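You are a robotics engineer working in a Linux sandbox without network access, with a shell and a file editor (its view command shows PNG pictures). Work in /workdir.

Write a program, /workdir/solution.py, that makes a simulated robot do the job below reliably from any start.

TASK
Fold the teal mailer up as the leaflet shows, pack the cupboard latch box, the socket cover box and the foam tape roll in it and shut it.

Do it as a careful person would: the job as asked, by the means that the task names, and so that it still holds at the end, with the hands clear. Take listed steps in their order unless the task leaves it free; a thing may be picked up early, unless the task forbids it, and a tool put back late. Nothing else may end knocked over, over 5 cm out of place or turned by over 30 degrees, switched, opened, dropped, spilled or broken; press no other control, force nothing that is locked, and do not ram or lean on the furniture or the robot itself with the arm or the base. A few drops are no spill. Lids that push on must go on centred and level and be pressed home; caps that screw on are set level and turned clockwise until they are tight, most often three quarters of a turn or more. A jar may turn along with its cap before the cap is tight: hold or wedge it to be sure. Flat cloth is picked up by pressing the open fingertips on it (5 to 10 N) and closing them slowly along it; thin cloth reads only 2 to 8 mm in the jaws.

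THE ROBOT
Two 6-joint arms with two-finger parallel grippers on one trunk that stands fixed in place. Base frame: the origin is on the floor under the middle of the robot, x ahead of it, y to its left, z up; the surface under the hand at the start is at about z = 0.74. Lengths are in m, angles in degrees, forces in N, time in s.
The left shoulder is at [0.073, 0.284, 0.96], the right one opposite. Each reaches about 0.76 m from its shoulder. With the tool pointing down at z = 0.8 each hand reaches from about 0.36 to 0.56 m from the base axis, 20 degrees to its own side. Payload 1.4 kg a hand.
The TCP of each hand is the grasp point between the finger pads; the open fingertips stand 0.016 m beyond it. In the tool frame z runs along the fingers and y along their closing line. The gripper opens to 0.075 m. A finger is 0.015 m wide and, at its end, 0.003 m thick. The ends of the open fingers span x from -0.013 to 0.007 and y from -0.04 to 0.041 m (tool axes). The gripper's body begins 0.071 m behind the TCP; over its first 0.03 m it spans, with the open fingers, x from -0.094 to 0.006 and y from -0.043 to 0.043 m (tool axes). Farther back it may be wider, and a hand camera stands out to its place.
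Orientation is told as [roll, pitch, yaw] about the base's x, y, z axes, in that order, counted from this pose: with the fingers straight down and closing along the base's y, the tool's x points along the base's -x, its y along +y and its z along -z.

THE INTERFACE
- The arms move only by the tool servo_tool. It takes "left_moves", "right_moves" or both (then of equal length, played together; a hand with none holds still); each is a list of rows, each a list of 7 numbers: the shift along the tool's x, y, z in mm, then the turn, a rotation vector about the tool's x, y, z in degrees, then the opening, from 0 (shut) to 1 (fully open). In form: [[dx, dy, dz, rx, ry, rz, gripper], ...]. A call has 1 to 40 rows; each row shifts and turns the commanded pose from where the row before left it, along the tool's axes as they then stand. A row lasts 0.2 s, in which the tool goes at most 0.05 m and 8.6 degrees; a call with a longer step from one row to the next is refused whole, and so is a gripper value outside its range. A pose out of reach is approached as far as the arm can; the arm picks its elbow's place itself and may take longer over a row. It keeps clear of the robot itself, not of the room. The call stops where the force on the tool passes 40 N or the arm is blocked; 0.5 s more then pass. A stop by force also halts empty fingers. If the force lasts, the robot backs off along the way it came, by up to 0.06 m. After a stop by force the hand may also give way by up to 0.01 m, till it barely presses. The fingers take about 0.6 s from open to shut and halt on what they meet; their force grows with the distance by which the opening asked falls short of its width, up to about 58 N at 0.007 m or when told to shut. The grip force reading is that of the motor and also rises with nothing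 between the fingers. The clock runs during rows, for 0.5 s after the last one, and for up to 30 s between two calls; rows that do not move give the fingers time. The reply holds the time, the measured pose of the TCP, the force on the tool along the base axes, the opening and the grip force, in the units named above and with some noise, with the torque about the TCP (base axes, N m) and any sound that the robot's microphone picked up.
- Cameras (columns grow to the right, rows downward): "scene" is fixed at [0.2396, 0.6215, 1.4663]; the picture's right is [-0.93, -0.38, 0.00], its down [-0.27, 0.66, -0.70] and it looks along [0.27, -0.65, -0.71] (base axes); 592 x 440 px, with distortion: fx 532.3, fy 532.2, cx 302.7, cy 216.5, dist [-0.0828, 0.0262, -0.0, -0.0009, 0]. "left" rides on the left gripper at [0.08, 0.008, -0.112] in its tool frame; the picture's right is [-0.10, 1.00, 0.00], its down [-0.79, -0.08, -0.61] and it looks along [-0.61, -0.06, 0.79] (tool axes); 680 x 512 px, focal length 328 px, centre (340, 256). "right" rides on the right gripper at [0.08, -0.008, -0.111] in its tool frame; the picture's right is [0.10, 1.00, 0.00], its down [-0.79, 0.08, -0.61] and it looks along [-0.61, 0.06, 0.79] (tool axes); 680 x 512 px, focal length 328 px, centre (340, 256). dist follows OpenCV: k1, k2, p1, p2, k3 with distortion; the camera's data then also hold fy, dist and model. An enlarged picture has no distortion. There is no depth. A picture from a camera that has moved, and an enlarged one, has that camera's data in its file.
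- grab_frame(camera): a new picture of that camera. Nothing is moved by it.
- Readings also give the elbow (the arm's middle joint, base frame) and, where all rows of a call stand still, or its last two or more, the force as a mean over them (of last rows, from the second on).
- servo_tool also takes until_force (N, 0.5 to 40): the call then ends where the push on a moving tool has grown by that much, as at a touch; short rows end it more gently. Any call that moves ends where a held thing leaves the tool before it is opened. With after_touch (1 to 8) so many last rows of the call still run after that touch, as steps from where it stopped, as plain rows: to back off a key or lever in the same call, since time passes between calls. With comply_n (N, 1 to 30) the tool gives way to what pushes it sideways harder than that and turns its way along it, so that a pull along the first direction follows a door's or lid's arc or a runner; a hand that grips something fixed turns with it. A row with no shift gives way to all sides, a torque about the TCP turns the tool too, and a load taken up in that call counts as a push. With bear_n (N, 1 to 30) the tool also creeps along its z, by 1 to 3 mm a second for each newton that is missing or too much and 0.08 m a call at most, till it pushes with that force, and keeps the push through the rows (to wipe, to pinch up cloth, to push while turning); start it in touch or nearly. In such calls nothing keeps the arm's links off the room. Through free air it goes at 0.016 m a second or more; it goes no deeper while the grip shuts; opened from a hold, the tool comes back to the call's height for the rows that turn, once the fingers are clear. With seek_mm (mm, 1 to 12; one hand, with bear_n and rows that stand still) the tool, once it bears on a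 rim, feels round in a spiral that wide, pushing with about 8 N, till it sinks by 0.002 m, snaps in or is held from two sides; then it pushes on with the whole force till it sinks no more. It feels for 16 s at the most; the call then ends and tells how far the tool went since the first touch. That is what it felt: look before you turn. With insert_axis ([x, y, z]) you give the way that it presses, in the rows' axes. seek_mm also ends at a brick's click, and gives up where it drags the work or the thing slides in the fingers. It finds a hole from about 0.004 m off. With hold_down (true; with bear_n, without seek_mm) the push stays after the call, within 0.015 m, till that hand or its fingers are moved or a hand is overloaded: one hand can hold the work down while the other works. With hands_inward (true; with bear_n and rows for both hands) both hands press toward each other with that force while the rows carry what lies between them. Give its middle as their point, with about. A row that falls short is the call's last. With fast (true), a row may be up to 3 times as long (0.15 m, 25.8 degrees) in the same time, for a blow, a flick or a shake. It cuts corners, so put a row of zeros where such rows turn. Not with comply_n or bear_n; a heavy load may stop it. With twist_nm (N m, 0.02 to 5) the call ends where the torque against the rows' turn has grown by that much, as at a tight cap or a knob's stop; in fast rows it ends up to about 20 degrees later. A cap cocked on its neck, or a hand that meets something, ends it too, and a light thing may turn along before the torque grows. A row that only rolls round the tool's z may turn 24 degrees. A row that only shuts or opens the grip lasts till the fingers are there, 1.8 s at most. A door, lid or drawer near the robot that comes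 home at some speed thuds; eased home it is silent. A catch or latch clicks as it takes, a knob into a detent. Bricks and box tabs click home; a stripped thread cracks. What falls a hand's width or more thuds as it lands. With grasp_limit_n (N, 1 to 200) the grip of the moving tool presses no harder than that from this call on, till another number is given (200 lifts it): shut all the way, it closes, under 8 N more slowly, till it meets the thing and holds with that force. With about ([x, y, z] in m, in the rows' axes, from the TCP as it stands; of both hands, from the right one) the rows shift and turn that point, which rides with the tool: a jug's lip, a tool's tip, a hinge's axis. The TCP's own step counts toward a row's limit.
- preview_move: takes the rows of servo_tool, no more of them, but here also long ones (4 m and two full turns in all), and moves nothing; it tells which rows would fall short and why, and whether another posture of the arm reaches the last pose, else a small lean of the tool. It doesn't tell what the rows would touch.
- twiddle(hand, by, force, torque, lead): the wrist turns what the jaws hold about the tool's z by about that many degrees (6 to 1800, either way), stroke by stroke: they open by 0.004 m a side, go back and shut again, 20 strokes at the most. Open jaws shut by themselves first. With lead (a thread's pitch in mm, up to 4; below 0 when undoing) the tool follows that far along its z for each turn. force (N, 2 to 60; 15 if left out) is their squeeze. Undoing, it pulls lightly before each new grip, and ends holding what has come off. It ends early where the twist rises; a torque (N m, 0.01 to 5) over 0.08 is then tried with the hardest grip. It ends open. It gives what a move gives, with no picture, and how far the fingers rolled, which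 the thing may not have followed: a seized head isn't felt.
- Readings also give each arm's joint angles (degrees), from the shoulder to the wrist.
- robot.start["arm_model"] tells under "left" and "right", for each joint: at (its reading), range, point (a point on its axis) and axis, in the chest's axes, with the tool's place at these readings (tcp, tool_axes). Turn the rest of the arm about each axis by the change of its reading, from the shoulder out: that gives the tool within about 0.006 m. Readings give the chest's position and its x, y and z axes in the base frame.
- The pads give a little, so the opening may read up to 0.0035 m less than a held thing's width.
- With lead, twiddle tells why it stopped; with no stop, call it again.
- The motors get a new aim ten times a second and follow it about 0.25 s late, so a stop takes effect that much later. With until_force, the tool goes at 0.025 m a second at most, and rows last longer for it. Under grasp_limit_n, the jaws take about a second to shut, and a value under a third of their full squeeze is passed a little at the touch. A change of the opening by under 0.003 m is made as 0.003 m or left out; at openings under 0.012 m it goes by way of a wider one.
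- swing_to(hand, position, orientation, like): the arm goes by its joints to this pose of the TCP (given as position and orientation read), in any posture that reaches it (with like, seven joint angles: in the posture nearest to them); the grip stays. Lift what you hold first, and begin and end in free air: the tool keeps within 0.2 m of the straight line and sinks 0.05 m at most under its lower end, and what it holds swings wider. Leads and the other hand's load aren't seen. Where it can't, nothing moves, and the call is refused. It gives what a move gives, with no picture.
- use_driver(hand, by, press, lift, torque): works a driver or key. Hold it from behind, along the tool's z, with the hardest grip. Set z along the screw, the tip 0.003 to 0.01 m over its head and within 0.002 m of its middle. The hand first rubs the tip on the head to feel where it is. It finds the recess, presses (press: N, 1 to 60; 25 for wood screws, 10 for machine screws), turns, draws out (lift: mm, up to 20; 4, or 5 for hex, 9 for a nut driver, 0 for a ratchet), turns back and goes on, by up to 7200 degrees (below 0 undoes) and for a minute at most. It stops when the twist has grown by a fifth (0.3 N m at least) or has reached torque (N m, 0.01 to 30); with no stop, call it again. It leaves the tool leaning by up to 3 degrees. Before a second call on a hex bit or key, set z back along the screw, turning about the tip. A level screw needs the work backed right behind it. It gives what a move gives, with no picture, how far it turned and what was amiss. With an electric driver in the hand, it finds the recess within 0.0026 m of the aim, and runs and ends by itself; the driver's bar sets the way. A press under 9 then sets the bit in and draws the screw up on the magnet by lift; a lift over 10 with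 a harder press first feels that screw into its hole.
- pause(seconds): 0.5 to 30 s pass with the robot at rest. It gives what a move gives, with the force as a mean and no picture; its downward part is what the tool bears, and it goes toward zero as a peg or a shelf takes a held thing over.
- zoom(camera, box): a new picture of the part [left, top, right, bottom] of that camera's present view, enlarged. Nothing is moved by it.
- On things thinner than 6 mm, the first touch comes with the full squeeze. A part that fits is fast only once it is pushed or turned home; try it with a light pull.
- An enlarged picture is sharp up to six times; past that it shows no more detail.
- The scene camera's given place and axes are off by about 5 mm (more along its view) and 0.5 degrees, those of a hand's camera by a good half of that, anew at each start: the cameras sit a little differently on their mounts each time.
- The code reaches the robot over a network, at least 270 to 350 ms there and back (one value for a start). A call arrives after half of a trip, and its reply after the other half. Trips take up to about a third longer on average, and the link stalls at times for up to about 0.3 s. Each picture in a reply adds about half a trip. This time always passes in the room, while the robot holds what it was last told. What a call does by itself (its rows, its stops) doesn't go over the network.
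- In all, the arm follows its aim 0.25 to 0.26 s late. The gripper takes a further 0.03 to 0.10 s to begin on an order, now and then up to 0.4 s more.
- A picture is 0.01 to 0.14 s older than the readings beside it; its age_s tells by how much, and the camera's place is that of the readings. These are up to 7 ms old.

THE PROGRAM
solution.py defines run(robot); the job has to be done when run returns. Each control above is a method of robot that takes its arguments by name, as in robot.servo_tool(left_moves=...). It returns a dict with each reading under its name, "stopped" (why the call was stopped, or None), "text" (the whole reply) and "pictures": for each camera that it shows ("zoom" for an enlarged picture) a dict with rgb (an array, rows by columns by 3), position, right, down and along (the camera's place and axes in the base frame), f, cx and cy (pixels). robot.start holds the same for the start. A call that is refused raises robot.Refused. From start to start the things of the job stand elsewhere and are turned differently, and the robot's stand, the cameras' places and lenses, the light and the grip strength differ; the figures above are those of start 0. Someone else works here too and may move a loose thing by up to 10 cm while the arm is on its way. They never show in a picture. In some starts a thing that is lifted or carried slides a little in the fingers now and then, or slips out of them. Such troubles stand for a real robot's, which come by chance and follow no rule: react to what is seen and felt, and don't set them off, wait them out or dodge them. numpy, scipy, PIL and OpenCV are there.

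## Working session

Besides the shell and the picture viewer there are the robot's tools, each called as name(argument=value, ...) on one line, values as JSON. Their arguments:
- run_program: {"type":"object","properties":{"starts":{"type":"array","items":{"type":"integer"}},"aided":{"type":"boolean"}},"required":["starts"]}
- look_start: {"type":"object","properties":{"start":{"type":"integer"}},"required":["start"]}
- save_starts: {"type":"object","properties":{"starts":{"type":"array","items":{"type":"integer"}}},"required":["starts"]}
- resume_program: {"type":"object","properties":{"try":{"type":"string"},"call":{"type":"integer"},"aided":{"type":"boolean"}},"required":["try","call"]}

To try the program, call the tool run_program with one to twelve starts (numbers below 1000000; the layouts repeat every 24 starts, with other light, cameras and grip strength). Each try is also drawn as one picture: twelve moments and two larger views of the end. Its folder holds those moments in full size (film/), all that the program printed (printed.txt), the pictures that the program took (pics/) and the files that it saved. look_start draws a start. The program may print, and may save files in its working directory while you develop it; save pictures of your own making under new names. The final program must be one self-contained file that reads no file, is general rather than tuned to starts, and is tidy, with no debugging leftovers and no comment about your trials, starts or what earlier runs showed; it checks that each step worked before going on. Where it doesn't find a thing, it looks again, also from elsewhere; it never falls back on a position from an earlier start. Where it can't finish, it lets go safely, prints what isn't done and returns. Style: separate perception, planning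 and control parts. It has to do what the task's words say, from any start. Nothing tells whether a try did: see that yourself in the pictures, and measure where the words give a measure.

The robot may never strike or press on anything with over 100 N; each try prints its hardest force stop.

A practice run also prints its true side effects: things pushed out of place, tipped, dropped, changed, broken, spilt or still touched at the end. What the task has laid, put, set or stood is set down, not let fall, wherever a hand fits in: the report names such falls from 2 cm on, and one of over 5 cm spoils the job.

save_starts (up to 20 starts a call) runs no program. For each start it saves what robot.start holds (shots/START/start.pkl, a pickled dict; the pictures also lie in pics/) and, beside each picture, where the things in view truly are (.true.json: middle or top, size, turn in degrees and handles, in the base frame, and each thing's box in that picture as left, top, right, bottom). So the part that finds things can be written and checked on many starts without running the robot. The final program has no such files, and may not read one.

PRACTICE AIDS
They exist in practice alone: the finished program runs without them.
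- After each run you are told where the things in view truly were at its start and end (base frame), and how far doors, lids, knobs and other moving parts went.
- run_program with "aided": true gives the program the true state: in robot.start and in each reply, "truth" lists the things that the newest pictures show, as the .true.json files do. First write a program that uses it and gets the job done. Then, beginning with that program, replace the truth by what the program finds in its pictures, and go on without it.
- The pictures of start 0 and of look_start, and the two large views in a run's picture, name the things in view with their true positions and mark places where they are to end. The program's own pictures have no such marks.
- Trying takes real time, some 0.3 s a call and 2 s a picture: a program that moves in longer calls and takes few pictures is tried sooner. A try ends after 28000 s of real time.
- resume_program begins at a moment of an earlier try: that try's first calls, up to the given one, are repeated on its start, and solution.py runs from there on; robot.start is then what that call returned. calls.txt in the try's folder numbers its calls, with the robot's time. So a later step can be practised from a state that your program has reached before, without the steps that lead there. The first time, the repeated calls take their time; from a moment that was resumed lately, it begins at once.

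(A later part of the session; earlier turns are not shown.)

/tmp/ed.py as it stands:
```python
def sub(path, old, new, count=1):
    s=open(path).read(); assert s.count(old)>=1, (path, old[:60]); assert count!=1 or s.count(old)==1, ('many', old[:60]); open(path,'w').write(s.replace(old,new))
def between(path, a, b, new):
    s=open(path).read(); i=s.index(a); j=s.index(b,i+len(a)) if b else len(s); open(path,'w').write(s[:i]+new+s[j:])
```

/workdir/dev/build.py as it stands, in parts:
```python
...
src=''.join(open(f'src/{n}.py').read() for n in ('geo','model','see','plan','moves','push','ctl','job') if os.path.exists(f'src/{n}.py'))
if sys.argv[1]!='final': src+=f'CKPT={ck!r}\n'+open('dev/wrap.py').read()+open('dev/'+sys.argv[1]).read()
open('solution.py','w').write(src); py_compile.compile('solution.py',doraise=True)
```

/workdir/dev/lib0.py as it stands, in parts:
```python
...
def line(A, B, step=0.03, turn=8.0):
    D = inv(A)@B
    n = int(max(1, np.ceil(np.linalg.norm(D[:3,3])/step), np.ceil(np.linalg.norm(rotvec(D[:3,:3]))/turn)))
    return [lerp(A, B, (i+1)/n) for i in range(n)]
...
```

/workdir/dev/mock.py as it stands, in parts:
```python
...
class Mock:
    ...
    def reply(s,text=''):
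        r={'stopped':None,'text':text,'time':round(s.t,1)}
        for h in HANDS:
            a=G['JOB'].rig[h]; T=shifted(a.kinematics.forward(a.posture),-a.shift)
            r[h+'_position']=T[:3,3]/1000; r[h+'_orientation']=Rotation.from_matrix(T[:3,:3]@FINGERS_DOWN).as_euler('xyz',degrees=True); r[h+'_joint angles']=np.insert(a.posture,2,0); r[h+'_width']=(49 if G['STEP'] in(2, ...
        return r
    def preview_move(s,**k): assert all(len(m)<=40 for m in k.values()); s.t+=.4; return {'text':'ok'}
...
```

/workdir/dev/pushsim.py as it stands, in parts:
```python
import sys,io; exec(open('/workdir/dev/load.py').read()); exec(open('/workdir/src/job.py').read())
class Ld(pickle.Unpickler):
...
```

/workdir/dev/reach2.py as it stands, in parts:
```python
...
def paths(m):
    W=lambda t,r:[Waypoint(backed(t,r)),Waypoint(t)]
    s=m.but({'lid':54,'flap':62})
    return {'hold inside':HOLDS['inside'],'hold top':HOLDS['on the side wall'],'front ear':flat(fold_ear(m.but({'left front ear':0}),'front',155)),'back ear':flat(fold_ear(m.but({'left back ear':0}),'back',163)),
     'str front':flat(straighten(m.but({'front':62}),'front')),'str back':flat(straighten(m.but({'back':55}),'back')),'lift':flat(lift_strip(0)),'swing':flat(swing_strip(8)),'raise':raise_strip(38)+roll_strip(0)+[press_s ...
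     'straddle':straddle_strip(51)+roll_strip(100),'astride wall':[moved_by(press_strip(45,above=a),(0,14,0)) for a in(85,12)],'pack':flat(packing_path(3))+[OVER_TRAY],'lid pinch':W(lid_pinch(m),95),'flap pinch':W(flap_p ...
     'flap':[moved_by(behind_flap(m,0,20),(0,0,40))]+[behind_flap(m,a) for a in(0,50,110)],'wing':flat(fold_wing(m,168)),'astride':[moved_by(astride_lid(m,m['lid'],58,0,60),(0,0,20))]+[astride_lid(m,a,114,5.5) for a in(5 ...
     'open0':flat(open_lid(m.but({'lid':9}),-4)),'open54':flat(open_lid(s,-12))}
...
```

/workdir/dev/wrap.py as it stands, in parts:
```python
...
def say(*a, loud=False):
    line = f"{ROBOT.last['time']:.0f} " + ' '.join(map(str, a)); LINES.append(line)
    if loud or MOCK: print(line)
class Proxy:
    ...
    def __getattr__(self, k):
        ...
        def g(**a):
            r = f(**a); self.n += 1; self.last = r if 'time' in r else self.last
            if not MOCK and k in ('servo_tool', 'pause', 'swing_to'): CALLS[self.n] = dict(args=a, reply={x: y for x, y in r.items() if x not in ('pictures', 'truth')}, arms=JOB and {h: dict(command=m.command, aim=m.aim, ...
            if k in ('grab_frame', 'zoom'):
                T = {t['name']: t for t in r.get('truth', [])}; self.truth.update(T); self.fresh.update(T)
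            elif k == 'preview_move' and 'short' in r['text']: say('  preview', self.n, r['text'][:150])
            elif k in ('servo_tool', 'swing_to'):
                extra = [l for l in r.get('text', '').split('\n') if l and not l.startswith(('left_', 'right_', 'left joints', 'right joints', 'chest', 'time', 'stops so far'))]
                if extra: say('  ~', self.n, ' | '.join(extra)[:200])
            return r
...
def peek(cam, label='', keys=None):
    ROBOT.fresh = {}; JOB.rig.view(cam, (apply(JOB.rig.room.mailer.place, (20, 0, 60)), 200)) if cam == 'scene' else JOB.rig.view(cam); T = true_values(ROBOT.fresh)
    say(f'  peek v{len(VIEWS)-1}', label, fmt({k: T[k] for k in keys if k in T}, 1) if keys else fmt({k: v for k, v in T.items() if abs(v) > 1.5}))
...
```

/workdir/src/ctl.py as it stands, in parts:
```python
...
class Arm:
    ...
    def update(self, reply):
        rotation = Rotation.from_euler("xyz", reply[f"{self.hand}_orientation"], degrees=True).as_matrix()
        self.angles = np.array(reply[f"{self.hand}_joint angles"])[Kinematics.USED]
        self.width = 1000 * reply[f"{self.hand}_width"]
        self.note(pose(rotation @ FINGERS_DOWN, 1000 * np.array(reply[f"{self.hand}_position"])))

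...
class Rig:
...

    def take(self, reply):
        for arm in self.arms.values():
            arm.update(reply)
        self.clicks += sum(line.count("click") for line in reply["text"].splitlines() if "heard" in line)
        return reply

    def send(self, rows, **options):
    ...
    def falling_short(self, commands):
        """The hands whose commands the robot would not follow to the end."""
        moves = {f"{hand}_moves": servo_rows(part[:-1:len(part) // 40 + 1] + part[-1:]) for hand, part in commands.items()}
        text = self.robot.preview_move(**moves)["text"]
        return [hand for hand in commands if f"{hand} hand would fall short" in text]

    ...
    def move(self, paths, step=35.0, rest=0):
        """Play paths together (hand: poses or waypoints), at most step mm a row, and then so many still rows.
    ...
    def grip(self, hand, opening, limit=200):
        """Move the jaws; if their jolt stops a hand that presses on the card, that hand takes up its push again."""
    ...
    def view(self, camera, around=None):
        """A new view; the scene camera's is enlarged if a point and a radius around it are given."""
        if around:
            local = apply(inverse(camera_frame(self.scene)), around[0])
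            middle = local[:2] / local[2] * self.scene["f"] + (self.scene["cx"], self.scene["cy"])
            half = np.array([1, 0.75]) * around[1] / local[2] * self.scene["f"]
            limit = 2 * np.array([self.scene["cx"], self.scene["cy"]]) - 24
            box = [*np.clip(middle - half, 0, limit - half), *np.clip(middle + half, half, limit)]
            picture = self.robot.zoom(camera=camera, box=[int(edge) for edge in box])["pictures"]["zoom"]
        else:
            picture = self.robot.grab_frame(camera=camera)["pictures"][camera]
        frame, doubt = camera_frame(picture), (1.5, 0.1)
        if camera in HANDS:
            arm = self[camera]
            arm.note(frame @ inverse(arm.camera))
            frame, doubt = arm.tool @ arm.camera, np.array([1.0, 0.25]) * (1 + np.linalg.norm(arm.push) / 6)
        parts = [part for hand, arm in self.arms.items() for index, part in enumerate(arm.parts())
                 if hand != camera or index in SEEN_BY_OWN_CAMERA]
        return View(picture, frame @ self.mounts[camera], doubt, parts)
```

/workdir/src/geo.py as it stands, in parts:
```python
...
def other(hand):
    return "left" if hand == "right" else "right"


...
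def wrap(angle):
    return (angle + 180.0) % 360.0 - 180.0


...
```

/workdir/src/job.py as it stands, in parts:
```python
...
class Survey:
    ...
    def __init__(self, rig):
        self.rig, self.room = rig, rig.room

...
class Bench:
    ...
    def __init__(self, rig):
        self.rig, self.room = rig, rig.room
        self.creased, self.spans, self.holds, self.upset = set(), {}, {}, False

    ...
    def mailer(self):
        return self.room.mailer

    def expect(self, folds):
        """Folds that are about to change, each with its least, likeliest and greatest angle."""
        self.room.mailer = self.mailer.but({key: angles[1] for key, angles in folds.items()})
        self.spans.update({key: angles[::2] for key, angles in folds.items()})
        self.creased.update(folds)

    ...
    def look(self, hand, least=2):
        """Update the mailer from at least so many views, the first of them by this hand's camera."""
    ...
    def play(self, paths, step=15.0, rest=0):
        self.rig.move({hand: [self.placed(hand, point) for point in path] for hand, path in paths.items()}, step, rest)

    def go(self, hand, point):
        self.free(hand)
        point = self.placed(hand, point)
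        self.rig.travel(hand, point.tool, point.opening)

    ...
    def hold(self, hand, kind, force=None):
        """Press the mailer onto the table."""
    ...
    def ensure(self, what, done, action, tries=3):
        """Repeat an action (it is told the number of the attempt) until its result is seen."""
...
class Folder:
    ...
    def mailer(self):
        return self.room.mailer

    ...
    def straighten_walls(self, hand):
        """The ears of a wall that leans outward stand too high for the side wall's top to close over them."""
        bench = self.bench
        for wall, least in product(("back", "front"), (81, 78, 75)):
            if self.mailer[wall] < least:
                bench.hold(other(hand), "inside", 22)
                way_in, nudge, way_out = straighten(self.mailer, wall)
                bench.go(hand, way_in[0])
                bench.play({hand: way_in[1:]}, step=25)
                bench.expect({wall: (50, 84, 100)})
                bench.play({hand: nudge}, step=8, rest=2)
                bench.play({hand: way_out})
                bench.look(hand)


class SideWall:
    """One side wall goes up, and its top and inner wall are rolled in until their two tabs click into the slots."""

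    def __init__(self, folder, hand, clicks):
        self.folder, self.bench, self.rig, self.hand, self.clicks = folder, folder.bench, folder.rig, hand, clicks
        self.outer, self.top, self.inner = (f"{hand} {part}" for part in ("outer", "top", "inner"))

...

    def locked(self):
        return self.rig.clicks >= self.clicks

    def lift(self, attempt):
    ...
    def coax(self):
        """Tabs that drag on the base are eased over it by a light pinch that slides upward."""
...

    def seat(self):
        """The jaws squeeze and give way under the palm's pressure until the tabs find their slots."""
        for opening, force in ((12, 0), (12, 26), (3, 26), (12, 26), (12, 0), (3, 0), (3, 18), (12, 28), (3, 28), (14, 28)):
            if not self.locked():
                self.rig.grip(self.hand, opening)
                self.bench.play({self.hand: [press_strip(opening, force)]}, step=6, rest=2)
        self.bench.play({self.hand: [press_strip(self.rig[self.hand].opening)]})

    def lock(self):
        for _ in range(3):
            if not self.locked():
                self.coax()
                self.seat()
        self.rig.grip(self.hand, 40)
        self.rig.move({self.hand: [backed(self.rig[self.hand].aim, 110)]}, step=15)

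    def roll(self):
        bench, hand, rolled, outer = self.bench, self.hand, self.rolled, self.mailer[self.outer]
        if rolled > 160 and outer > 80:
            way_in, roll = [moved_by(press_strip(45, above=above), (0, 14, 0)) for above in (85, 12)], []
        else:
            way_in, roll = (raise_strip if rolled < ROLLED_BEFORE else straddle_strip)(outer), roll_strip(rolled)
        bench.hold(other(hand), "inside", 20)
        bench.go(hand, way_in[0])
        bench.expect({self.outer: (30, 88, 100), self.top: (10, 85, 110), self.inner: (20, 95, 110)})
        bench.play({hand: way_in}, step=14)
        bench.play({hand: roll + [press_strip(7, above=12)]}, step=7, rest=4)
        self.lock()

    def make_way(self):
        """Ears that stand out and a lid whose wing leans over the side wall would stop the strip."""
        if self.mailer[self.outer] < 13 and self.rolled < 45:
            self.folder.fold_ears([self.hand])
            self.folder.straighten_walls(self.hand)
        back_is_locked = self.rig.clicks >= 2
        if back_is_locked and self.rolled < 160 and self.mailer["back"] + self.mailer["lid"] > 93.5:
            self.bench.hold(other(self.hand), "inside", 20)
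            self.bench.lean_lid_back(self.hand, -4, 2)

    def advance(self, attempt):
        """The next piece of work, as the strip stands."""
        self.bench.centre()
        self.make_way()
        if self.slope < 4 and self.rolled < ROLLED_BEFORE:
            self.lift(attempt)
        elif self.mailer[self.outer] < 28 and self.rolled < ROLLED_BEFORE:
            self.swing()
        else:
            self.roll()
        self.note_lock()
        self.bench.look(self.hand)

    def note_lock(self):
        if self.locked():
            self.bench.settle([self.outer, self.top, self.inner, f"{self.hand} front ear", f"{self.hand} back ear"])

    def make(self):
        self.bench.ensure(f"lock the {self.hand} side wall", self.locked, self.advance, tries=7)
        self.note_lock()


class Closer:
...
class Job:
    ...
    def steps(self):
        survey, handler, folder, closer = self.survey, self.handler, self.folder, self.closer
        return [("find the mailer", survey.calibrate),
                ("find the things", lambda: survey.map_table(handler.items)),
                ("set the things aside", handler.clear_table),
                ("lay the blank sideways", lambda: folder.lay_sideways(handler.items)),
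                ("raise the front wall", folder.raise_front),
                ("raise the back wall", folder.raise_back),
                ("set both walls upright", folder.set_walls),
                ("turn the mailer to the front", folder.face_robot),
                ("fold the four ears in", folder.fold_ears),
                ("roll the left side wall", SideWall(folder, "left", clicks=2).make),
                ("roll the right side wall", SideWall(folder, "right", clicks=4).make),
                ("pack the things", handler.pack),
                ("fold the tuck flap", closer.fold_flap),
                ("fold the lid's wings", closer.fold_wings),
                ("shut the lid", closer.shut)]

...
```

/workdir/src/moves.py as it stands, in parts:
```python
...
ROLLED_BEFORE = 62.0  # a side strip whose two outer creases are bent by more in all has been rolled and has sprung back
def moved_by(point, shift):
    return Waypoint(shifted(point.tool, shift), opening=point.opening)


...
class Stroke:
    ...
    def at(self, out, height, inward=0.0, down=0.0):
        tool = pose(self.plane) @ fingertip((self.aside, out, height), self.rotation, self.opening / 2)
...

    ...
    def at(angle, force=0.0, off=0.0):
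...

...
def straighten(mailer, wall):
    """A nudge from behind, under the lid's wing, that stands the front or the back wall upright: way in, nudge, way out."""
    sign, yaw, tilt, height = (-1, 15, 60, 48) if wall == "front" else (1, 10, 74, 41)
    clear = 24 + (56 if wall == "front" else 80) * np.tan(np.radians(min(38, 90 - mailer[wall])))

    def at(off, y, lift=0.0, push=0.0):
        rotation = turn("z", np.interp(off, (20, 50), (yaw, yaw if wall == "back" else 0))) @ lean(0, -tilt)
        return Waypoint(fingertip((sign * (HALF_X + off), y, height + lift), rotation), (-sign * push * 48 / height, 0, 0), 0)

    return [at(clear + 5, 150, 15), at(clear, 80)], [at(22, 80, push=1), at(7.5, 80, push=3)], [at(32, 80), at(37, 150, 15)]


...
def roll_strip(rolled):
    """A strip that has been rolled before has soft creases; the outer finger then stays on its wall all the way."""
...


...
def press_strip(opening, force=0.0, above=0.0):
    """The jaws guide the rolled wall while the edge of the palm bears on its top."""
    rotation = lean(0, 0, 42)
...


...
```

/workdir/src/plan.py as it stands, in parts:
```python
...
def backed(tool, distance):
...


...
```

```bash
cd /workdir && cp -r src /tmp/src_c13 && cat /tmp/ed.py && python3 - <<'E'
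exec(open('/tmp/ed.py').read())
c='src/ctl.py'
sub(c,'''    def take(self, reply):
        for arm in self.arms.values():
            arm.update(reply)
        self.clicks += sum(line.count("click") for line in reply["text"].splitlines() if "heard" in line)
        return reply
''','''    def hear(self, reply):
        self.clicks += sum(line.count("click") for line in reply.get("text", "").splitlines() if "heard" in line)
        return reply

    def take(self, reply):
        for arm in self.arms.values():
            arm.update(reply)
        return self.hear(reply)
''')
sub(c,'text = self.robot.preview_move(**moves)["text"]','text = self.hear(self.robot.preview_move(**moves))["text"]')
sub(c,'picture = self.robot.zoom(camera=camera, box=[int(edge) for edge in box])["pictures"]["zoom"]','picture = self.hear(self.robot.zoom(camera=camera, box=[int(edge) for edge in box]))["pictures"]["zoom"]')
sub(c,'picture = self.robot.grab_frame(camera=camera)["pictures"][camera]','picture = self.hear(self.robot.grab_frame(camera=camera))["pictures"][camera]')
j='src/job.py'
sub(j,'''    def __init__(self, folder, hand, clicks):
        self.folder, self.bench, self.rig, self.hand, self.clicks = folder, folder.bench, folder.rig, hand, clicks
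''','''    def __init__(self, folder, hand):
        self.folder, self.bench, self.rig, self.hand, self.stays = folder, folder.bench, folder.rig, hand, False
''')
sub(j,'''    def locked(self):
        return self.rig.clicks >= self.clicks
''','''    def stands(self):
        """Only tabs that have entered their slots keep a rolled wall from springing back."""
        return self.rolled > 160 and self.mailer[self.outer] > 80

    def locked(self):
        """Both tabs were heard, or the wall stood before it was pressed home once more and stands still."""
        return self.rig.clicks >= 2 or self.stays
''')
between(j,'    def seat(self):','    def make_way(self):','''    def seat(self):
        """The jaws squeeze and give way under the palm's pressure until the tabs find their slots."""
        for opening, squeeze, force in ((3, 8, 26), (12, 8, 26), (3, 16, 26), (12, 16, 26), (3, 60, 26), (12, 60, 26),
                                        (12, 60, 0), (3, 12, 28), (3, 60, 28), (14, 60, 28)):
            if not self.locked():
                self.rig.grip(self.hand, opening, squeeze)
                self.bench.play({self.hand: [press_strip(opening, force)]}, step=6, rest=4)
        self.bench.play({self.hand: [press_strip(self.rig[self.hand].opening)]})

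    def lock(self, rounds):
        for _ in range(rounds):
            if not self.locked():
                self.coax()
                self.seat()
        self.rig.grip(self.hand, 40)
        self.rig.move({self.hand: [backed(self.rig[self.hand].aim, 110)]}, step=15)

    def roll(self):
        bench, hand, rolled, outer, standing = self.bench, self.hand, self.rolled, self.mailer[self.outer], self.stands()
        if standing:
            way_in, roll = [moved_by(press_strip(45, above=above), (0, 14, 0)) for above in (85, 12)], []
        else:
            way_in, roll = (raise_strip if rolled < ROLLED_BEFORE else straddle_strip)(outer), roll_strip(rolled)
        bench.hold(other(hand), "inside", 20)
        bench.go(hand, way_in[0])
        bench.expect({self.outer: (30, 88, 100), self.top: (10, 85, 110), self.inner: (20, 95, 110)})
        bench.play({hand: way_in}, step=14)
        bench.play({hand: roll + [press_strip(7, above=12)]}, step=7, rest=4)
        self.lock(1 if standing else 3)

''')
sub(j,'''        back_is_locked = self.rig.clicks >= 2
''','''        back_is_locked = self.mailer[f"{other(self.hand)} outer"] > 80
''')
sub(j,'''        self.make_way()
        if self.slope''','''        self.make_way()
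        stood = self.stands()
        if self.slope''')
sub(j,'''        self.note_lock()
        self.bench.look(self.hand)
''','''        self.note_lock()
        self.bench.look(self.hand)
        self.stays = stood and self.stands()
''')
sub(j,'''        self.bench.ensure(f"lock the {self.hand} side wall", self.locked, self.advance, tries=7)
        self.note_lock()
''','''        self.bench.ensure(f"lock the {self.hand} side wall", self.locked, self.advance, tries=7)
        self.note_lock()
        self.rig.clicks = 0
''')
sub(j,'SideWall(folder, "left", clicks=2)','SideWall(folder, "left")')
sub(j,'SideWall(folder, "right", clicks=4)','SideWall(folder, "right")')
sub(j,'''                bench.play({hand: nudge}, step=8, rest=2)''','''                bench.play({hand: nudge}, step=8, rest=12)''')
sub(j,'(81, 78, 75)','(82, 78, 75)')
sub('src/moves.py','at(7.5, 80, push=3)]','at(7.5, 80, push=4)]')
w='dev/wrap.py'
sub(w,'''            if k in ('grab_frame', 'zoom'):
''','''            if k in ('grab_frame', 'zoom', 'preview_move', 'pause') and 'heard' in r.get('text', ''): say('  HEARD in', k, self.n, [l for l in r['text'].splitlines() if 'heard' in l], loud=True)
            if k in ('grab_frame', 'zoom'):
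''')
E
cat dev/e1.py; cat dev/mock.py; cat dev/build.py
```

```text
def sub(path, old, new, count=1):
    s=open(path).read(); assert s.count(old)>=1, (path, old[:60]); assert count!=1 or s.count(old)==1, ('many', old[:60]); open(path,'w').write(s.replace(old,new))
def between(path, a, b, new):
    s=open(path).read(); i=s.index(a); j=s.index(b,i+len(a)) if b else len(s); open(path,'w').write(s[:i]+new+s[j:])
_play = Bench.play
def play(self, paths, *a, **k):
    h = list(paths)[0]
    _play(self, paths, *a, **k)
    if MOCK: return
    label = f'n{ROBOT.n} w={self.rig[h].width:.1f}/{self.rig[h].opening:.0f} P={np.linalg.norm(self.rig[h].push):.0f} tip={apply(inverse(self.mailer.place) @ self.rig[h].tool, FINGERTIPS).round()}'
    if STEP in (9, 10) and paths[h][-1].contact == PALM_EDGE:
        if self.rig.clicks < 2 * (STEP - 8): peek(h, label, [f'{h} {p}' for p in ('outer', 'top', 'inner', 'front ear', 'back ear')] + ['front', 'back'])
    elif STEP == 14 and h not in self.holds: peek(h, label, ['lid', 'flap', 'left wing', 'right wing', 'front', 'back'])
    elif STEP == 5 and len(paths[h]) in (13, 3) and self.spans.get('flap'): peek(h, label, ['back', 'lid', 'flap'])
Bench.play = play
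def run(robot):
    steps(robot)
"""offline check of solution.py with a kinematic robot: python3 dev/mock.py START... | ck RUNPREFIX k"""
import sys,pickle,json,os,glob,numpy as np,cv2,types,zlib,base64
M=types.ModuleType('sol'); sys.modules['sol']=M; G=M.__dict__; G['MOCK']=True; exec(compile(open('solution.py').read(),'solution.py','exec'),G); globals().update({k:v for k,v in G.items() if not k.startswith('__')})
EDGE=[170,290,330,240,220,280,220,190,200,210,210,220,330,140,160,190,170,170,300,220,210,220,220,270]
QUIET='-q' in sys.argv; args=[a for a in sys.argv[1:] if a!='-q']
class Mock:
    class Refused(Exception): pass
    def __init__(s,st):
        s.st=st; s.start=pickle.load(open(f'shots/{st}/start.pkl','rb')); t=json.load(open(f'shots/{st}/pics/000_scene.true.json')); s.T={x['name']:x for x in (t if isinstance(t,list) else t['things'])}; s.t=0; s.w={h:75 for h in HANDS}; s.first=dict(s.start)
    def reply(s,text=''):
        r={'stopped':None,'text':text,'time':round(s.t,1)}
        for h in HANDS:
            a=G['JOB'].rig[h]; T=shifted(a.kinematics.forward(a.posture),-a.shift)
            r[h+'_position']=T[:3,3]/1000; r[h+'_orientation']=Rotation.from_matrix(T[:3,:3]@FINGERS_DOWN).as_euler('xyz',degrees=True); r[h+'_joint angles']=np.insert(a.posture,2,0); r[h+'_width']=(49 if G['STEP'] in(2,11) and a.opening==0 else a.opening)/1000
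        return r
    def preview_move(s,**k): assert all(len(m)<=40 for m in k.values()); s.t+=.4; return {'text':'ok'}
    def swing_to(s,**k): s.t+=1; return s.reply()
    def pause(s,seconds): s.t+=seconds; return s.reply()
    def servo_tool(s,left_moves=None,right_moves=None,**k):
        R={h:m for h,m in(('left',left_moves),('right',right_moves)) if m}; n=len(next(iter(R.values()))); s.t+=n*.2+.9; text=''
        for h,m in R.items():
            if any(np.linalg.norm(r[:3])>50 or np.linalg.norm(r[3:6])>8.6 for r in m): print('   !!! ROW TOO LONG',h,G['STEP'])
            a=G['JOB'].rig[h]
            if G['STEP'] in(9,10) and a.contact[2]<-70 and a.push[2]<-10 and G['JOB'].rig.clicks<2*(G['STEP']-8): text='heard: click, click'
        return s.reply(text)
_row=Arm.aim_at; low={}
def row(a,goal,push,opening,c):
    r=_row(a,goal,push,opening,c); job=G['JOB']; o=job.rig[other(a.hand)]; q=a.posture+a.offsets; T,J,_=a.kinematics.chain(q); To,Jo,_=o.kinematics.chain(o.posture+o.offsets)
    P=np.vstack(hand_parts(T,opening)+link_parts(J)[1:]); Q=np.vstack(hand_parts(To,o.opening)+link_parts(Jo)[1:]); m=np.minimum(a.posture-a.kinematics.limits[:,0],a.kinematics.limits[:,1]-a.posture)
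    B=np.vstack(hand_parts(T,opening)[2:]); items=[i.distance(P) for i in job.handler.items if i.place is not None and G['STEP'] not in(2,11) and i.place[2,3]<741]
    for k,v,lim in (('arms',cKDTree(Q).query(P)[0].min(),15),(f'J{m.argmin()+1}',m.min(),3),('elbow',q[2],25),('miss',-gap(T,goal)[0],-2),('stand',np.maximum(P[:,0]-165,P[:,2]-900).min(),0),('body',B[:,2].min()-740,8),('item',min(items+[99]),12)):
        if v<lim: key=(G['STEP'],a.hand[0],k); low[key]=min(low.get(key,99),round(v))
    return r
Arm.aim_at=row
def prepare(job,first):
    if first: return first
    m=G['ROBOT']._r; t=m.T['teal mailer']; room=job.rig.room; room.mailer=Mailer([t['centre'][0]*1000,t['centre'][1]*1000,t['yaw']+90]); p=m.first['pictures']['scene']
    room.table=Table([View(p,camera_frame(p),(1,1),[q for a in job.rig.arms.values() for q in a.parts()])],room.mailer); room.table.front=EDGE[m.st]+8; room.table.left=max(room.table.left,490); room.table.right=min(room.table.right,-490)
    for i in job.handler.items: t=m.T[i.name]; i.place=on_table(t['centre'][0]*1000,t['centre'][1]*1000,t['yaw'])
    G['STEP']=0; job.rig.rest(); return 2
def snap(bench,hand):
    if bench.mailer['back']==4: bench.room.mailer=bench.mailer.but({'back':4.1})
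G['PREPARE']=prepare; G['SNAP']=snap
if QUIET: G['say']=lambda *a,loud=False: print('  ',G['ROBOT'].last['time'],*a) if loud else None
if args[0]=='ck':
    for f in sorted(glob.glob(f'runs/{args[1]}*/ck_{args[2]}.pkl')):
        c=pickle.load(open(f,'rb')); G['CKPT']=base64.b64encode(zlib.compress(pickle.dumps([c]))); m=Mock(0); job=G['Loader']; G['ROBOT']=None; G['JOB']=G['Loader'](G['io'].BytesIO(c['job'])).load(); G['STEP']=0; m.t=c['time']; m.start=m.reply(); low.clear(); print(f); G['run'](m); print(low)
else:
    for st in map(int,args): low.clear(); G['CKPT']=''; print('start',st); G['run'](Mock(st)); print('  ',' '.join(f'{k[0]}{k[1]}:{k[2]}={v}' for k,v in low.items()))
"""python3 dev/build.py exp.py [RUNPREFIX:k ...]"""
import sys,glob,pickle,base64,py_compile,os,zlib
ck=''
if len(sys.argv)>2:
    cks=[]
    for spec in sys.argv[2:]:
        run,k=spec.split(':')
        for f in sorted(glob.glob(f'runs/{run}/ck_{k}.pkl') or glob.glob(f'runs/{run}*/ck_{k}.pkl')):
            c=pickle.load(open(f,'rb')); cks.append(c); print(f.split('/')[1],'call',c['n'])
    ck=base64.b64encode(zlib.compress(pickle.dumps(cks))).decode()
src=''.join(open(f'src/{n}.py').read() for n in ('geo','model','see','plan','moves','push','ctl','job') if os.path.exists(f'src/{n}.py'))
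if sys.argv[1]!='final': src+=f'CKPT={ck!r}\n'+open('dev/wrap.py').read()+open('dev/'+sys.argv[1]).read()
open('solution.py','w').write(src); py_compile.compile('solution.py',doraise=True)
```

```bash
cd /workdir && sed -i 's/self.rig.clicks < 2 \* (STEP - 8)/self.rig.clicks < 2/' dev/e1.py dev/e2.py && sed -i "s/G\['JOB'\].rig.clicks<2\*(G\['STEP'\]-8)/G['JOB'].rig.clicks<2/" dev/mock.py && python3 - <<'E'
exec(open('/tmp/ed.py').read())
sub('/workdir/dev/e1.py',"""    elif STEP == 5 and len(paths[h]) in (13, 3) and self.spans.get('flap'): peek(h, label, ['back', 'lid', 'flap'])
""","")
sub('/workdir/dev/e1.py',"""    elif STEP == 14 and h not in self.holds: peek(h, label, ['lid', 'flap', 'left wing', 'right wing', 'front', 'back'])
""","")
E
python3 dev/build.py e1.py && timeout 550 python3 dev/mock.py -q 1 10
```

```text
start 1
   926.7 DONE
   
start 10
   970.3 DONE
   
```

run_program(starts=[25,26,28,30,33,34,36,38,41,42,44,46], aided=true)

```text
start 25: the program ran to its end; ended at 1507 s after 973 calls; force stops 0; side effects: none; picture: runs/070_start25/film.png
truly, at the start (base frame, m): teal mailer middle [0.464, 0.078, 0.741], turned 119.0 degrees; cupboard latch box middle [0.461, 0.419, 0.749], turned -154.0 degrees; teal mailer inside top [0.46, 0.076, 0.743], turned 119.0 degrees; socket cover box middle [0.499, -0.407, 0.748], turned -177.0 degrees; foam tape roll middle [0.606, -0.219, 0.748], turned -149.0 degrees; teal mailer right back ear middle [0.33, 0.134, 0.741], turned to 0.0 degrees (shut 90.0, open 0.0); teal mailer right lid wing middle [0.255, 0.085, 0.741], turned to 0.0 degrees (shut 90.0, open 0.0); teal mailer right outer wall middle [0.4, 0.191, 0.741], turned to -0.0 degrees (shut 90.0, open 0.0);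 teal mailer right wall top middle [0.38, 0.226, 0.741], turned to 0.0 degrees (shut 90.0, open 0.0); teal mailer right inner wall middle [0.361, 0.26, 0.741], turned to 0.0 degrees (shut 90.0, open 0.0); teal mailer back wall middle [0.385, 0.034, 0.741], turned to -0.0 degrees (shut 90.0, open 0.0); teal mailer lid middle [0.308, -0.01, 0.741], turned to -0.0 degrees (shut 90.0, open 0.0); teal mailer right front ear middle [0.485, 0.221, 0.741], turned to -0.0 degrees (shut 90.0, open 0.0); teal mailer tuck flap middle [0.233, -0.052, 0.741], turned to -0.0 degrees (shut 90.0, open 0.0); teal mailer front wall middle [0.542, 0.122, 0.741], turned to 0.0 degrees (shut 90.0, open 0.0); teal mailer left back ear middle [0.442, -0.065, 0.741], turned to 0.0 degrees (shut 90.0, open 0.0)
truly, at the end (base frame, m): teal mailer middle [0.402, 0.004, 0.741], turned -90.0 degrees; cupboard latch box middle [0.406, 0.006, 0.752], turned 88.0 degrees; socket cover box middle [0.405, 0.004, 0.769], turned -91.0 degrees; foam tape roll middle [0.405, 0.007, 0.786], turned -60.0 degrees; teal mailer left wall top middle [0.403, 0.094, 0.815], turned to 89.0 degrees (shut 90.0, open 0.0); teal mailer right wall top middle [0.402, -0.087, 0.814], turned to 92.5 degrees (shut 90.0, open 0.0); teal mailer left front ear middle [0.373, 0.094, 0.777], turned to 90.0 degrees (shut 90.0, open 0.0); teal mailer left outer wall middle [0.403, 0.097, 0.778], turned to 89.6 degrees (shut 90.0, open 0.0); teal mailer right front ear middle [0.371, -0.086, 0.777], turned to 89.5 degrees (shut 90.0, open 0.0); teal mailer right outer wall middle [0.402, -0.09, 0.778], turned to 89.6 degrees (shut 90.0, open 0.0); teal mailer left lid wing middle [0.405, 0.082, 0.786], turned to 98.1 degrees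 (shut 90.0, open 0.0); teal mailer right inner wall middle [0.402, -0.083, 0.778], turned to 86.9 degrees (shut 90.0, open 0.0); teal mailer right lid wing middle [0.404, -0.074, 0.786], turned to 99.1 degrees (shut 90.0, open 0.0); teal mailer lid middle [0.403, 0.004, 0.812], turned to 91.3 degrees (shut 90.0, open 0.0); teal mailer front wall middle [0.348, 0.004, 0.778], turned to 89.3 degrees (shut 90.0, open 0.0); teal mailer tuck flap middle [0.351, 0.004, 0.777], turned to 88.3 degrees (shut 90.0, open 0.0)
truly, parts that move: teal mailer right back ear turns from 90 (shut) to 0 (open) degrees: 0 at the start, -13.7 to 159.4 on the way, 89.5 at the end; teal mailer right lid wing turns from 90 (shut) to 0 (open) degrees: 0 at the start, 0 to 167.1 on the way, 99.1 at the end; teal mailer right outer wall turns from 90 (shut) to 0 (open) degrees: -0 at the start, -0 to 90.3 on the way, 89.6 at the end; teal mailer right wall top turns from 90 (shut) to 0 (open) degrees: 0 at the start, -0.2 to 94.1 on the way, 92.5 at the end; teal mailer right inner wall turns from 90 (shut) to 0 (open) degrees: 0 at the start, -0.2 to 103.7 on the way, 86.9 at the end; teal mailer back wall turns from 90 (shut) to 0 (open) degrees: -0 at the start, -0 to 142.8 on the way, 91 at the end; teal mailer lid turns from 90 (shut) to 0 (open) degrees: -0 at the start, -10.1 to 91.4 on the way, 91.3 at the end; teal mailer right front ear turns from 90 (shut) to 0 (open) degrees: -0 at the start, -13.3 to 165.2 on the way, 89.5 at the end
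304 TROUBLE 206 stopped in row 14 (right hand): the arm was blocked (hand on something outside)
1506 DONE

start 26: the program ran to its end; ended at 1238 s after 781 calls; force stops 2, the hardest at 40 N; side effects: none; picture: runs/070_start26/film.png
truly, at the start (base frame, m): teal mailer middle [0.504, 0.009, 0.741], turned 28.0 degrees; cupboard latch box middle [0.529, 0.346, 0.749], turned 89.0 degrees; teal mailer inside top [0.502, 0.012, 0.743], turned 28.0 degrees; socket cover box middle [0.462, -0.471, 0.748], turned 52.0 degrees; foam tape roll middle [0.412, -0.282, 0.748], turned -80.0 degrees; teal mailer left lid wing middle [0.325, 0.116, 0.741], turned to 0.0 degrees (shut 90.0, open 0.0); teal mailer left back ear middle [0.362, 0.035, 0.741], turned to 0.0 degrees (shut 90.0, open 0.0); teal mailer left inner wall middle [0.319, -0.088, 0.741], turned to -0.0 degrees (shut 90.0, open 0.0); teal mailer lid middle [0.421, 0.168, 0.741], turned to -0.0 degrees (shut 90.0, open 0.0); teal mailer left wall top middle [0.354, -0.07, 0.741], turned to -0.0 degrees (shut 90.0, open 0.0); teal mailer left front ear middle [0.445, -0.123, 0.741], turned to -0.0 degrees (shut 90.0, open 0.0); teal mailer tuck flap middle [0.381, 0.243, 0.741], turned to -0.0 degrees (shut 90.0, open 0.0); teal mailer left outer wall middle [0.389, -0.052, 0.741], turned to -0.0 degrees (shut 90.0, open 0.0); teal mailer back wall middle [0.462, 0.089, 0.741], turned to -0.0 degrees (shut 90.0, open 0.0); teal mailer right lid wing middle [0.518, 0.218, 0.741], turned to 0.0 degrees (shut 90.0, open 0.0); teal mailer front wall middle [0.546, -0.071, 0.741], turned to -0.0 degrees (shut 90.0, open 0.0)
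truly, at the end (base frame, m): teal mailer middle [0.399, -0.001, 0.741], turned -89.0 degrees; cupboard latch box middle [0.399, -0.004, 0.752], turned -90.0 degrees; teal mailer inside top [0.403, -0.001, 0.743], turned -89.0 degrees; socket cover box middle [0.402, -0.488, 0.748], turned 0.0 degrees; foam tape roll middle [0.52, -0.486, 0.748], turned -20.0 degrees; teal mailer left lid wing middle [0.455, 0.108, 0.866], turned to -0.0 degrees (shut 90.0, open 0.0); teal mailer right lid wing middle [0.457, -0.11, 0.866], turned to 0.0 degrees (shut 90.0, open 0.0); teal mailer left wall top middle [0.398, 0.089, 0.815], turned to 87.0 degrees (shut 90.0, open 0.0); teal mailer right wall top middle [0.4, -0.092, 0.814], turned to 93.4 degrees (shut 90.0, open 0.0); teal mailer right front ear middle [0.37, -0.092, 0.777], turned to 89.5 degrees (shut 90.0, open 0.0); teal mailer left front ear middle [0.368, 0.088, 0.777], turned to 89.5 degrees (shut 90.0, open 0.0); teal mailer left outer wall middle [0.398, 0.092, 0.778], turned to 89.6 degrees (shut 90.0, open 0.0); teal mailer right outer wall middle [0.4, -0.095, 0.778], turned to 89.6 degrees (shut 90.0, open 0.0); teal mailer right inner wall middle [0.4, -0.088, 0.778], turned to 86.1 degrees (shut 90.0, open 0.0); teal mailer tuck flap middle [0.46, -0.001, 0.952], turned to -0.7 degrees (shut 90.0, open 0.0); teal mailer lid middle [0.456, -0.001, 0.867], turned to -1.6 degrees (shut 90.0, open 0.0)
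truly, parts that move: teal mailer left lid wing turns from 90 (shut) to 0 (open) degrees: 0 at the start, 0 to 0 on the way, -0 at the end; teal mailer left back ear turns from 90 (shut) to 0 (open) degrees: 0 at the start, -11.3 to 164.4 on the way, 89.5 at the end; teal mailer left inner wall turns from 90 (shut) to 0 (open) degrees: -0 at the start, -0 to 112.1 on the way, 92.5 at the end; teal mailer lid turns from 90 (shut) to 0 (open) degrees: -0 at the start, -10 to 29.1 on the way, -1.6 at the end; teal mailer left wall top turns from 90 (shut) to 0 (open) degrees: -0 at the start, -0.1 to 87.1 on the way, 87 at the end; teal mailer left front ear turns from 90 (shut) to 0 (open) degrees: -0 at the start, -17.1 to 165.4 on the way, 89.5 at the end; teal mailer tuck flap turns from 90 (shut) to 0 (open) degrees: -0 at the start, -1.4 to 9.4 on the way, -0.7 at the end; teal mailer left outer wall turns from 90 (shut) to 0 (open) degrees: -0 at the start, -1.7 to 90.4 on the way, 89.6 at the end
796 TROUBLE 481 stopped in row 1 (right hand): the force on the tool passed its limit at 40 N
943 TROUBLE 577 stopped in row 1 (right hand): the force on the tool passed its limit at 40 N
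1075 TROUBLE 671 the cupboard latch box is out of reach
1127 TROUBLE 706 the cupboard latch box is out of reach
1180 TROUBLE 741 the cupboard latch box is out of reach
1233 TROUBLE 776 could not pack the cupboard latch box
1236 TROUBLE 781 the cupboard latch box is out of reach
1236 FAILED in 11

start 28: the program ran to its end; ended at 1196 s after 607 calls; force stops 1, the hardest at 40 N; side effects: none; picture: runs/070_start28/film.png
truly, at the start (base frame, m): teal mailer middle [0.487, 0.087, 0.741], turned -151.0 degrees; cupboard latch box middle [0.403, 0.36, 0.749], turned -57.0 degrees; teal mailer inside top [0.489, 0.083, 0.743], turned -151.0 degrees; socket cover box middle [0.292, -0.254, 0.748], turned 103.0 degrees; foam tape roll middle [0.516, -0.43, 0.748], turned -46.0 degrees; teal mailer right front ear middle [0.344, 0.111, 0.741], turned to -0.0 degrees (shut 90.0, open 0.0); teal mailer front wall middle [0.444, 0.166, 0.741], turned to 0.0 degrees (shut 90.0, open 0.0); teal mailer right inner wall middle [0.303, -0.013, 0.741], turned to 0.0 degrees (shut 90.0, open 0.0); teal mailer right wall top middle [0.338, 0.006, 0.741], turned to 0.0 degrees (shut 90.0, open 0.0); teal mailer right back ear middle [0.43, -0.046, 0.741], turned to 0.0 degrees (shut 90.0, open 0.0); teal mailer right outer wall middle [0.373, 0.025, 0.741], turned to -0.0 degrees (shut 90.0, open 0.0); teal mailer right lid wing middle [0.477, -0.122, 0.741], turned to 0.0 degrees (shut 90.0, open 0.0); teal mailer left front ear middle [0.544, 0.22, 0.741], turned to -0.0 degrees (shut 90.0, open 0.0); teal mailer back wall middle [0.53, 0.007, 0.741], turned to -0.0 degrees (shut 90.0, open 0.0); teal mailer left outer wall middle [0.601, 0.149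, 0.741], turned to -0.0 degrees (shut 90.0, open 0.0); teal mailer lid middle [0.573, -0.071, 0.741], turned to -0.0 degrees (shut 90.0, open 0.0)
truly, at the end (base frame, m): teal mailer middle [0.454, 0.029, 0.742], turned 178.0 degrees; cupboard latch box middle [0.39, 0.487, 0.749], turned -179.0 degrees; teal mailer inside top [0.454, 0.025, 0.743], turned 178.0 degrees; socket cover box middle [0.509, -0.457, 0.748], turned 2.0 degrees; foam tape roll middle [0.388, -0.488, 0.748], turned -47.0 degrees; teal mailer tuck flap middle [0.445, -0.235, 0.742], turned to -0.1 degrees (shut 90.0, open 0.0); teal mailer lid middle [0.448, -0.15, 0.742], turned to 0.1 degrees (shut 90.0, open 0.0); teal mailer left lid wing middle [0.557, -0.153, 0.742], turned to 0.0 degrees (shut 90.0, open 0.0); teal mailer right lid wing middle [0.339, -0.146, 0.742], turned to 0.0 degrees (shut 90.0, open 0.0); teal mailer back wall middle [0.451, -0.061, 0.741], turned to -0.0 degrees (shut 90.0, open 0.0); teal mailer left back ear middle [0.565, -0.064, 0.742], turned to 0.0 degrees (shut 90.0, open 0.0); teal mailer right back ear middle [0.337, -0.056, 0.742], turned to 0.0 degrees (shut 90.0, open 0.0); teal mailer right front ear middle [0.343, 0.122, 0.742], turned to 0.1 degrees (shut 90.0, open 0.0); teal mailer front wall middle [0.457, 0.12, 0.742], turned to 0.0 degrees (shut 90.0, open 0.0); teal mailer left outer wall middle [0.584, 0.025, 0.741], turned to -0.0 degrees (shut 90.0, open 0.0); teal mailer right outer wall middle [0.324, 0.034, 0.742], turned to -0.0 degrees (shut 90.0, open 0.0)
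truly, parts that move: teal mailer right front ear turns from 90 (shut) to 0 (open) degrees: -0 at the start, -0 to 0.1 on the way, 0.1 at the end; teal mailer front wall turns from 90 (shut) to 0 (open) degrees: 0 at the start, 0 to 0.1 on the way, 0 at the end; teal mailer right inner wall turns from 90 (shut) to 0 (open) degrees: 0 at the start, 0 to 0.1 on the way, 0 at the end; teal mailer right wall top turns from 90 (shut) to 0 (open) degrees: 0 at the start, -0.1 to 0 on the way, 0 at the end; teal mailer right back ear turns from 90 (shut) to 0 (open) degrees: 0 at the start, 0 to 0.1 on the way, 0 at the end; teal mailer right outer wall turns from 90 (shut) to 0 (open) degrees: -0 at the start, -0 to 0.2 on the way, -0 at the end; teal mailer right lid wing turns from 90 (shut) to 0 (open) degrees: 0 at the start, 0 to 0 on the way, 0 at the end; teal mailer left front ear turns from 90 (shut) to 0 (open) degrees: -0 at the start, -0 to -0 on the way, 0 at the end
698 TROUBLE 377 could not turn the blank
795 TROUBLE 426 stopped in row 19 (right hand): the force on the tool passed its limit at 40 N
1194 TROUBLE 607 could not turn the blank
1194 FAILED in 3

start 30: the program ran to its end; ended at 1340 s after 848 calls; force stops 0; side effects: none; picture: runs/070_start30/film.png
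truly, at the start (base frame, m): teal mailer middle [0.367, -0.043, 0.741], turned -97.0 degrees; cupboard latch box middle [0.329, 0.315, 0.749], turned 162.0 degrees; teal mailer inside top [0.371, -0.043, 0.743], turned -97.0 degrees; socket cover box middle [0.368, -0.39, 0.748], turned -82.0 degrees; foam tape roll middle [0.534, -0.428, 0.748], turned 135.0 degrees; teal mailer left inner wall middle [0.392, 0.165, 0.741], turned to 0.0 degrees (shut 90.0, open 0.0); teal mailer left wall top middle [0.387, 0.126, 0.741], turned to 0.0 degrees (shut 90.0, open 0.0); teal mailer right inner wall middle [0.342, -0.25, 0.741], turned to 0.0 degrees (shut 90.0, open 0.0); teal mailer left front ear middle [0.292, 0.081, 0.741], turned to -0.0 degrees (shut 90.0, open 0.0); teal mailer left outer wall middle [0.382, 0.086, 0.741], turned to -0.0 degrees (shut 90.0, open 0.0); teal mailer right wall top middle [0.347, -0.212, 0.741], turned to 0.0 degrees (shut 90.0, open 0.0); teal mailer left back ear middle [0.469, 0.06, 0.741], turned to 0.0 degrees (shut 90.0, open 0.0); teal mailer right outer wall middle [0.351, -0.172, 0.741], turned to -0.0 degrees (shut 90.0, open 0.0); teal mailer right front ear middle [0.265, -0.145, 0.741], turned to -0.0 degrees (shut 90.0, open 0.0)
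truly, at the end (base frame, m): teal mailer middle [0.403, 0.008, 0.741], turned -88.0 degrees; socket cover box middle [0.401, 0.011, 0.769], turned 92.0 degrees; foam tape roll middle [0.403, 0.01, 0.786], turned -132.0 degrees; teal mailer left wall top middle [0.399, 0.098, 0.814], turned to 91.2 degrees (shut 90.0, open 0.0); teal mailer left outer wall middle [0.399, 0.102, 0.778], turned to 89.7 degrees (shut 90.0, open 0.0); teal mailer left front ear middle [0.369, 0.097, 0.777], turned to 90.0 degrees (shut 90.0, open 0.0); teal mailer right wall top middle [0.407, -0.082, 0.815], turned to 81.2 degrees (shut 90.0, open 0.0); teal mailer left inner wall middle [0.399, 0.095, 0.778], turned to 88.2 degrees (shut 90.0, open 0.0); teal mailer left lid wing middle [0.401, 0.085, 0.786], turned to 100.6 degrees (shut 90.0, open 0.0); teal mailer right front ear middle [0.376, -0.083, 0.777], turned to 89.5 degrees (shut 90.0, open 0.0); teal mailer right outer wall middle [0.407, -0.085, 0.778], turned to 89.7 degrees (shut 90.0, open 0.0); teal mailer right inner wall middle [0.407, -0.078, 0.78], turned to 98.2 degrees (shut 90.0, open 0.0); teal mailer right lid wing middle [0.408, -0.07, 0.786], turned to 96.8 degrees (shut 90.0, open 0.0); teal mailer right back ear middle [0.436, -0.081, 0.776], turned to 89.5 degrees (shut 90.0, open 0.0); teal mailer lid middle [0.403, 0.008, 0.813], turned to 90.6 degrees (shut 90.0, open 0.0); teal mailer tuck flap middle [0.351, 0.006, 0.779], turned to 89.0 degrees (shut 90.0, open 0.0)
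truly, parts that move: teal mailer left inner wall turns from 90 (shut) to 0 (open) degrees: 0 at the start, 0 to 111.4 on the way, 88.2 at the end; teal mailer left wall top turns from 90 (shut) to 0 (open) degrees: 0 at the start, 0 to 92.2 on the way, 91.2 at the end; teal mailer right inner wall turns from 90 (shut) to 0 (open) degrees: 0 at the start, 0 to 109.5 on the way, 98.2 at the end; teal mailer left front ear turns from 90 (shut) to 0 (open) degrees: -0 at the start, -18 to 166.3 on the way, 90 at the end; teal mailer left outer wall turns from 90 (shut) to 0 (open) degrees: -0 at the start, -0 to 90.3 on the way, 89.7 at the end; teal mailer right wall top turns from 90 (shut) to 0 (open) degrees: 0 at the start, -0.1 to 81.2 on the way, 81.2 at the end; teal mailer left back ear turns from 90 (shut) to 0 (open) degrees: 0 at the start, -20.9 to 169.7 on the way, 90 at the end; teal mailer right outer wall turns from 90 (shut) to 0 (open) degrees: -0 at the start, -0 to 90.3 on the way, 89.7 at the end
1340 DONE

start 33: the program ran to its end; ended at 1293 s after 817 calls; force stops 2, the hardest at 40 N; side effects: none; picture: runs/070_start33/film.png
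truly, at the start (base frame, m): teal mailer middle [0.438, -0.071, 0.741], turned -89.0 degrees; cupboard latch box middle [0.394, 0.411, 0.749], turned 21.0 degrees; teal mailer inside top [0.442, -0.071, 0.743], turned -89.0 degrees; socket cover box middle [0.618, -0.295, 0.748], turned -68.0 degrees; foam tape roll middle [0.293, -0.255, 0.748], turned -163.0 degrees; teal mailer left front ear middle [0.346, 0.041, 0.741], turned to -0.0 degrees (shut 90.0, open 0.0); teal mailer right front ear middle [0.351, -0.186, 0.741], turned to -0.0 degrees (shut 90.0, open 0.0); teal mailer front wall middle [0.347, -0.073, 0.741], turned to -0.0 degrees (shut 90.0, open 0.0); teal mailer left outer wall middle [0.435, 0.059, 0.741], turned to -0.0 degrees (shut 90.0, open 0.0); teal mailer left wall top middle [0.434, 0.099, 0.741], turned to 0.0 degrees (shut 90.0, open 0.0); teal mailer right outer wall middle [0.44, -0.201, 0.741], turned to -0.0 degrees (shut 90.0, open 0.0); teal mailer left inner wall middle [0.434, 0.138, 0.741], turned to 0.0 degrees (shut 90.0, open 0.0); teal mailer right wall top middle [0.441, -0.241, 0.741], turned to 0.0 degrees (shut 90.0, open 0.0); teal mailer right inner wall middle [0.442, -0.28, 0.741], turned to 0.0 degrees (shut 90.0, open 0.0); teal mailer right back ear middle [0.529, -0.183, 0.741], turned to 0.0 degrees (shut 90.0, open 0.0); teal mailer left back ear middle [0.524, 0.045, 0.741], turned to 0.0 degrees (shut 90.0, open 0.0)
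truly, at the end (base frame, m): teal mailer middle [0.408, -0.001, 0.741], turned -90.0 degrees; cupboard latch box middle [0.409, -0.004, 0.752], turned -92.0 degrees; socket cover box middle [0.407, -0.001, 0.769], turned -90.0 degrees; foam tape roll middle [0.412, -0.003, 0.786], turned -73.0 degrees; teal mailer right wall top middle [0.408, -0.091, 0.815], turned to 81.5 degrees (shut 90.0, open 0.0); teal mailer left wall top middle [0.409, 0.089, 0.815], turned to 86.0 degrees (shut 90.0, open 0.0); teal mailer right outer wall middle [0.408, -0.095, 0.778], turned to 89.7 degrees (shut 90.0, open 0.0); teal mailer left front ear middle [0.378, 0.089, 0.777], turned to 90.0 degrees (shut 90.0, open 0.0); teal mailer left outer wall middle [0.409, 0.092, 0.778], turned to 89.7 degrees (shut 90.0, open 0.0); teal mailer right inner wall middle [0.408, -0.088, 0.78], turned to 97.8 degrees (shut 90.0, open 0.0); teal mailer right lid wing middle [0.41, -0.079, 0.786], turned to 99.9 degrees (shut 90.0, open 0.0); teal mailer left lid wing middle [0.411, 0.078, 0.785], turned to 96.9 degrees (shut 90.0, open 0.0); teal mailer right back ear middle [0.437, -0.091, 0.776], turned to 89.5 degrees (shut 90.0, open 0.0); teal mailer lid middle [0.408, -0.001, 0.812], turned to 91.4 degrees (shut 90.0, open 0.0); teal mailer front wall middle [0.354, -0.001, 0.778], turned to 89.4 degrees (shut 90.0, open 0.0); teal mailer tuck flap middle [0.357, -0.001, 0.777], turned to 88.2 degrees (shut 90.0, open 0.0)
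truly, parts that move: teal mailer left front ear turns from 90 (shut) to 0 (open) degrees: -0 at the start, -12.3 to 166.3 on the way, 90 at the end; teal mailer right front ear turns from 90 (shut) to 0 (open) degrees: -0 at the start, -12.3 to 164.3 on the way, 89.5 at the end; teal mailer front wall turns from 90 (shut) to 0 (open) degrees: -0 at the start, -0 to 142.4 on the way, 89.4 at the end; teal mailer left outer wall turns from 90 (shut) to 0 (open) degrees: -0 at the start, -0 to 90.3 on the way, 89.7 at the end; teal mailer left wall top turns from 90 (shut) to 0 (open) degrees: 0 at the start, 0 to 86.5 on the way, 86 at the end; teal mailer right outer wall turns from 90 (shut) to 0 (open) degrees: -0 at the start, -0.6 to 90.3 on the way, 89.7 at the end; teal mailer left inner wall turns from 90 (shut) to 0 (open) degrees: 0 at the start, -0.1 to 110.9 on the way, 93.4 at the end; teal mailer right wall top turns from 90 (shut) to 0 (open) degrees: 0 at the start, -0.2 to 81.5 on the way, 81.5 at the end
273 TROUBLE 182 stopped in row 26 (right hand): the force on the tool passed its limit at 40 N
822 TROUBLE 501 stopped in row 1 (left hand): the force on the tool passed its limit at 40 N
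1293 DONE

start 34: the program ran to its end; ended at 1386 s after 842 calls; force stops 1, the hardest at 41 N; side effects: none; picture: runs/070_start34/film.png
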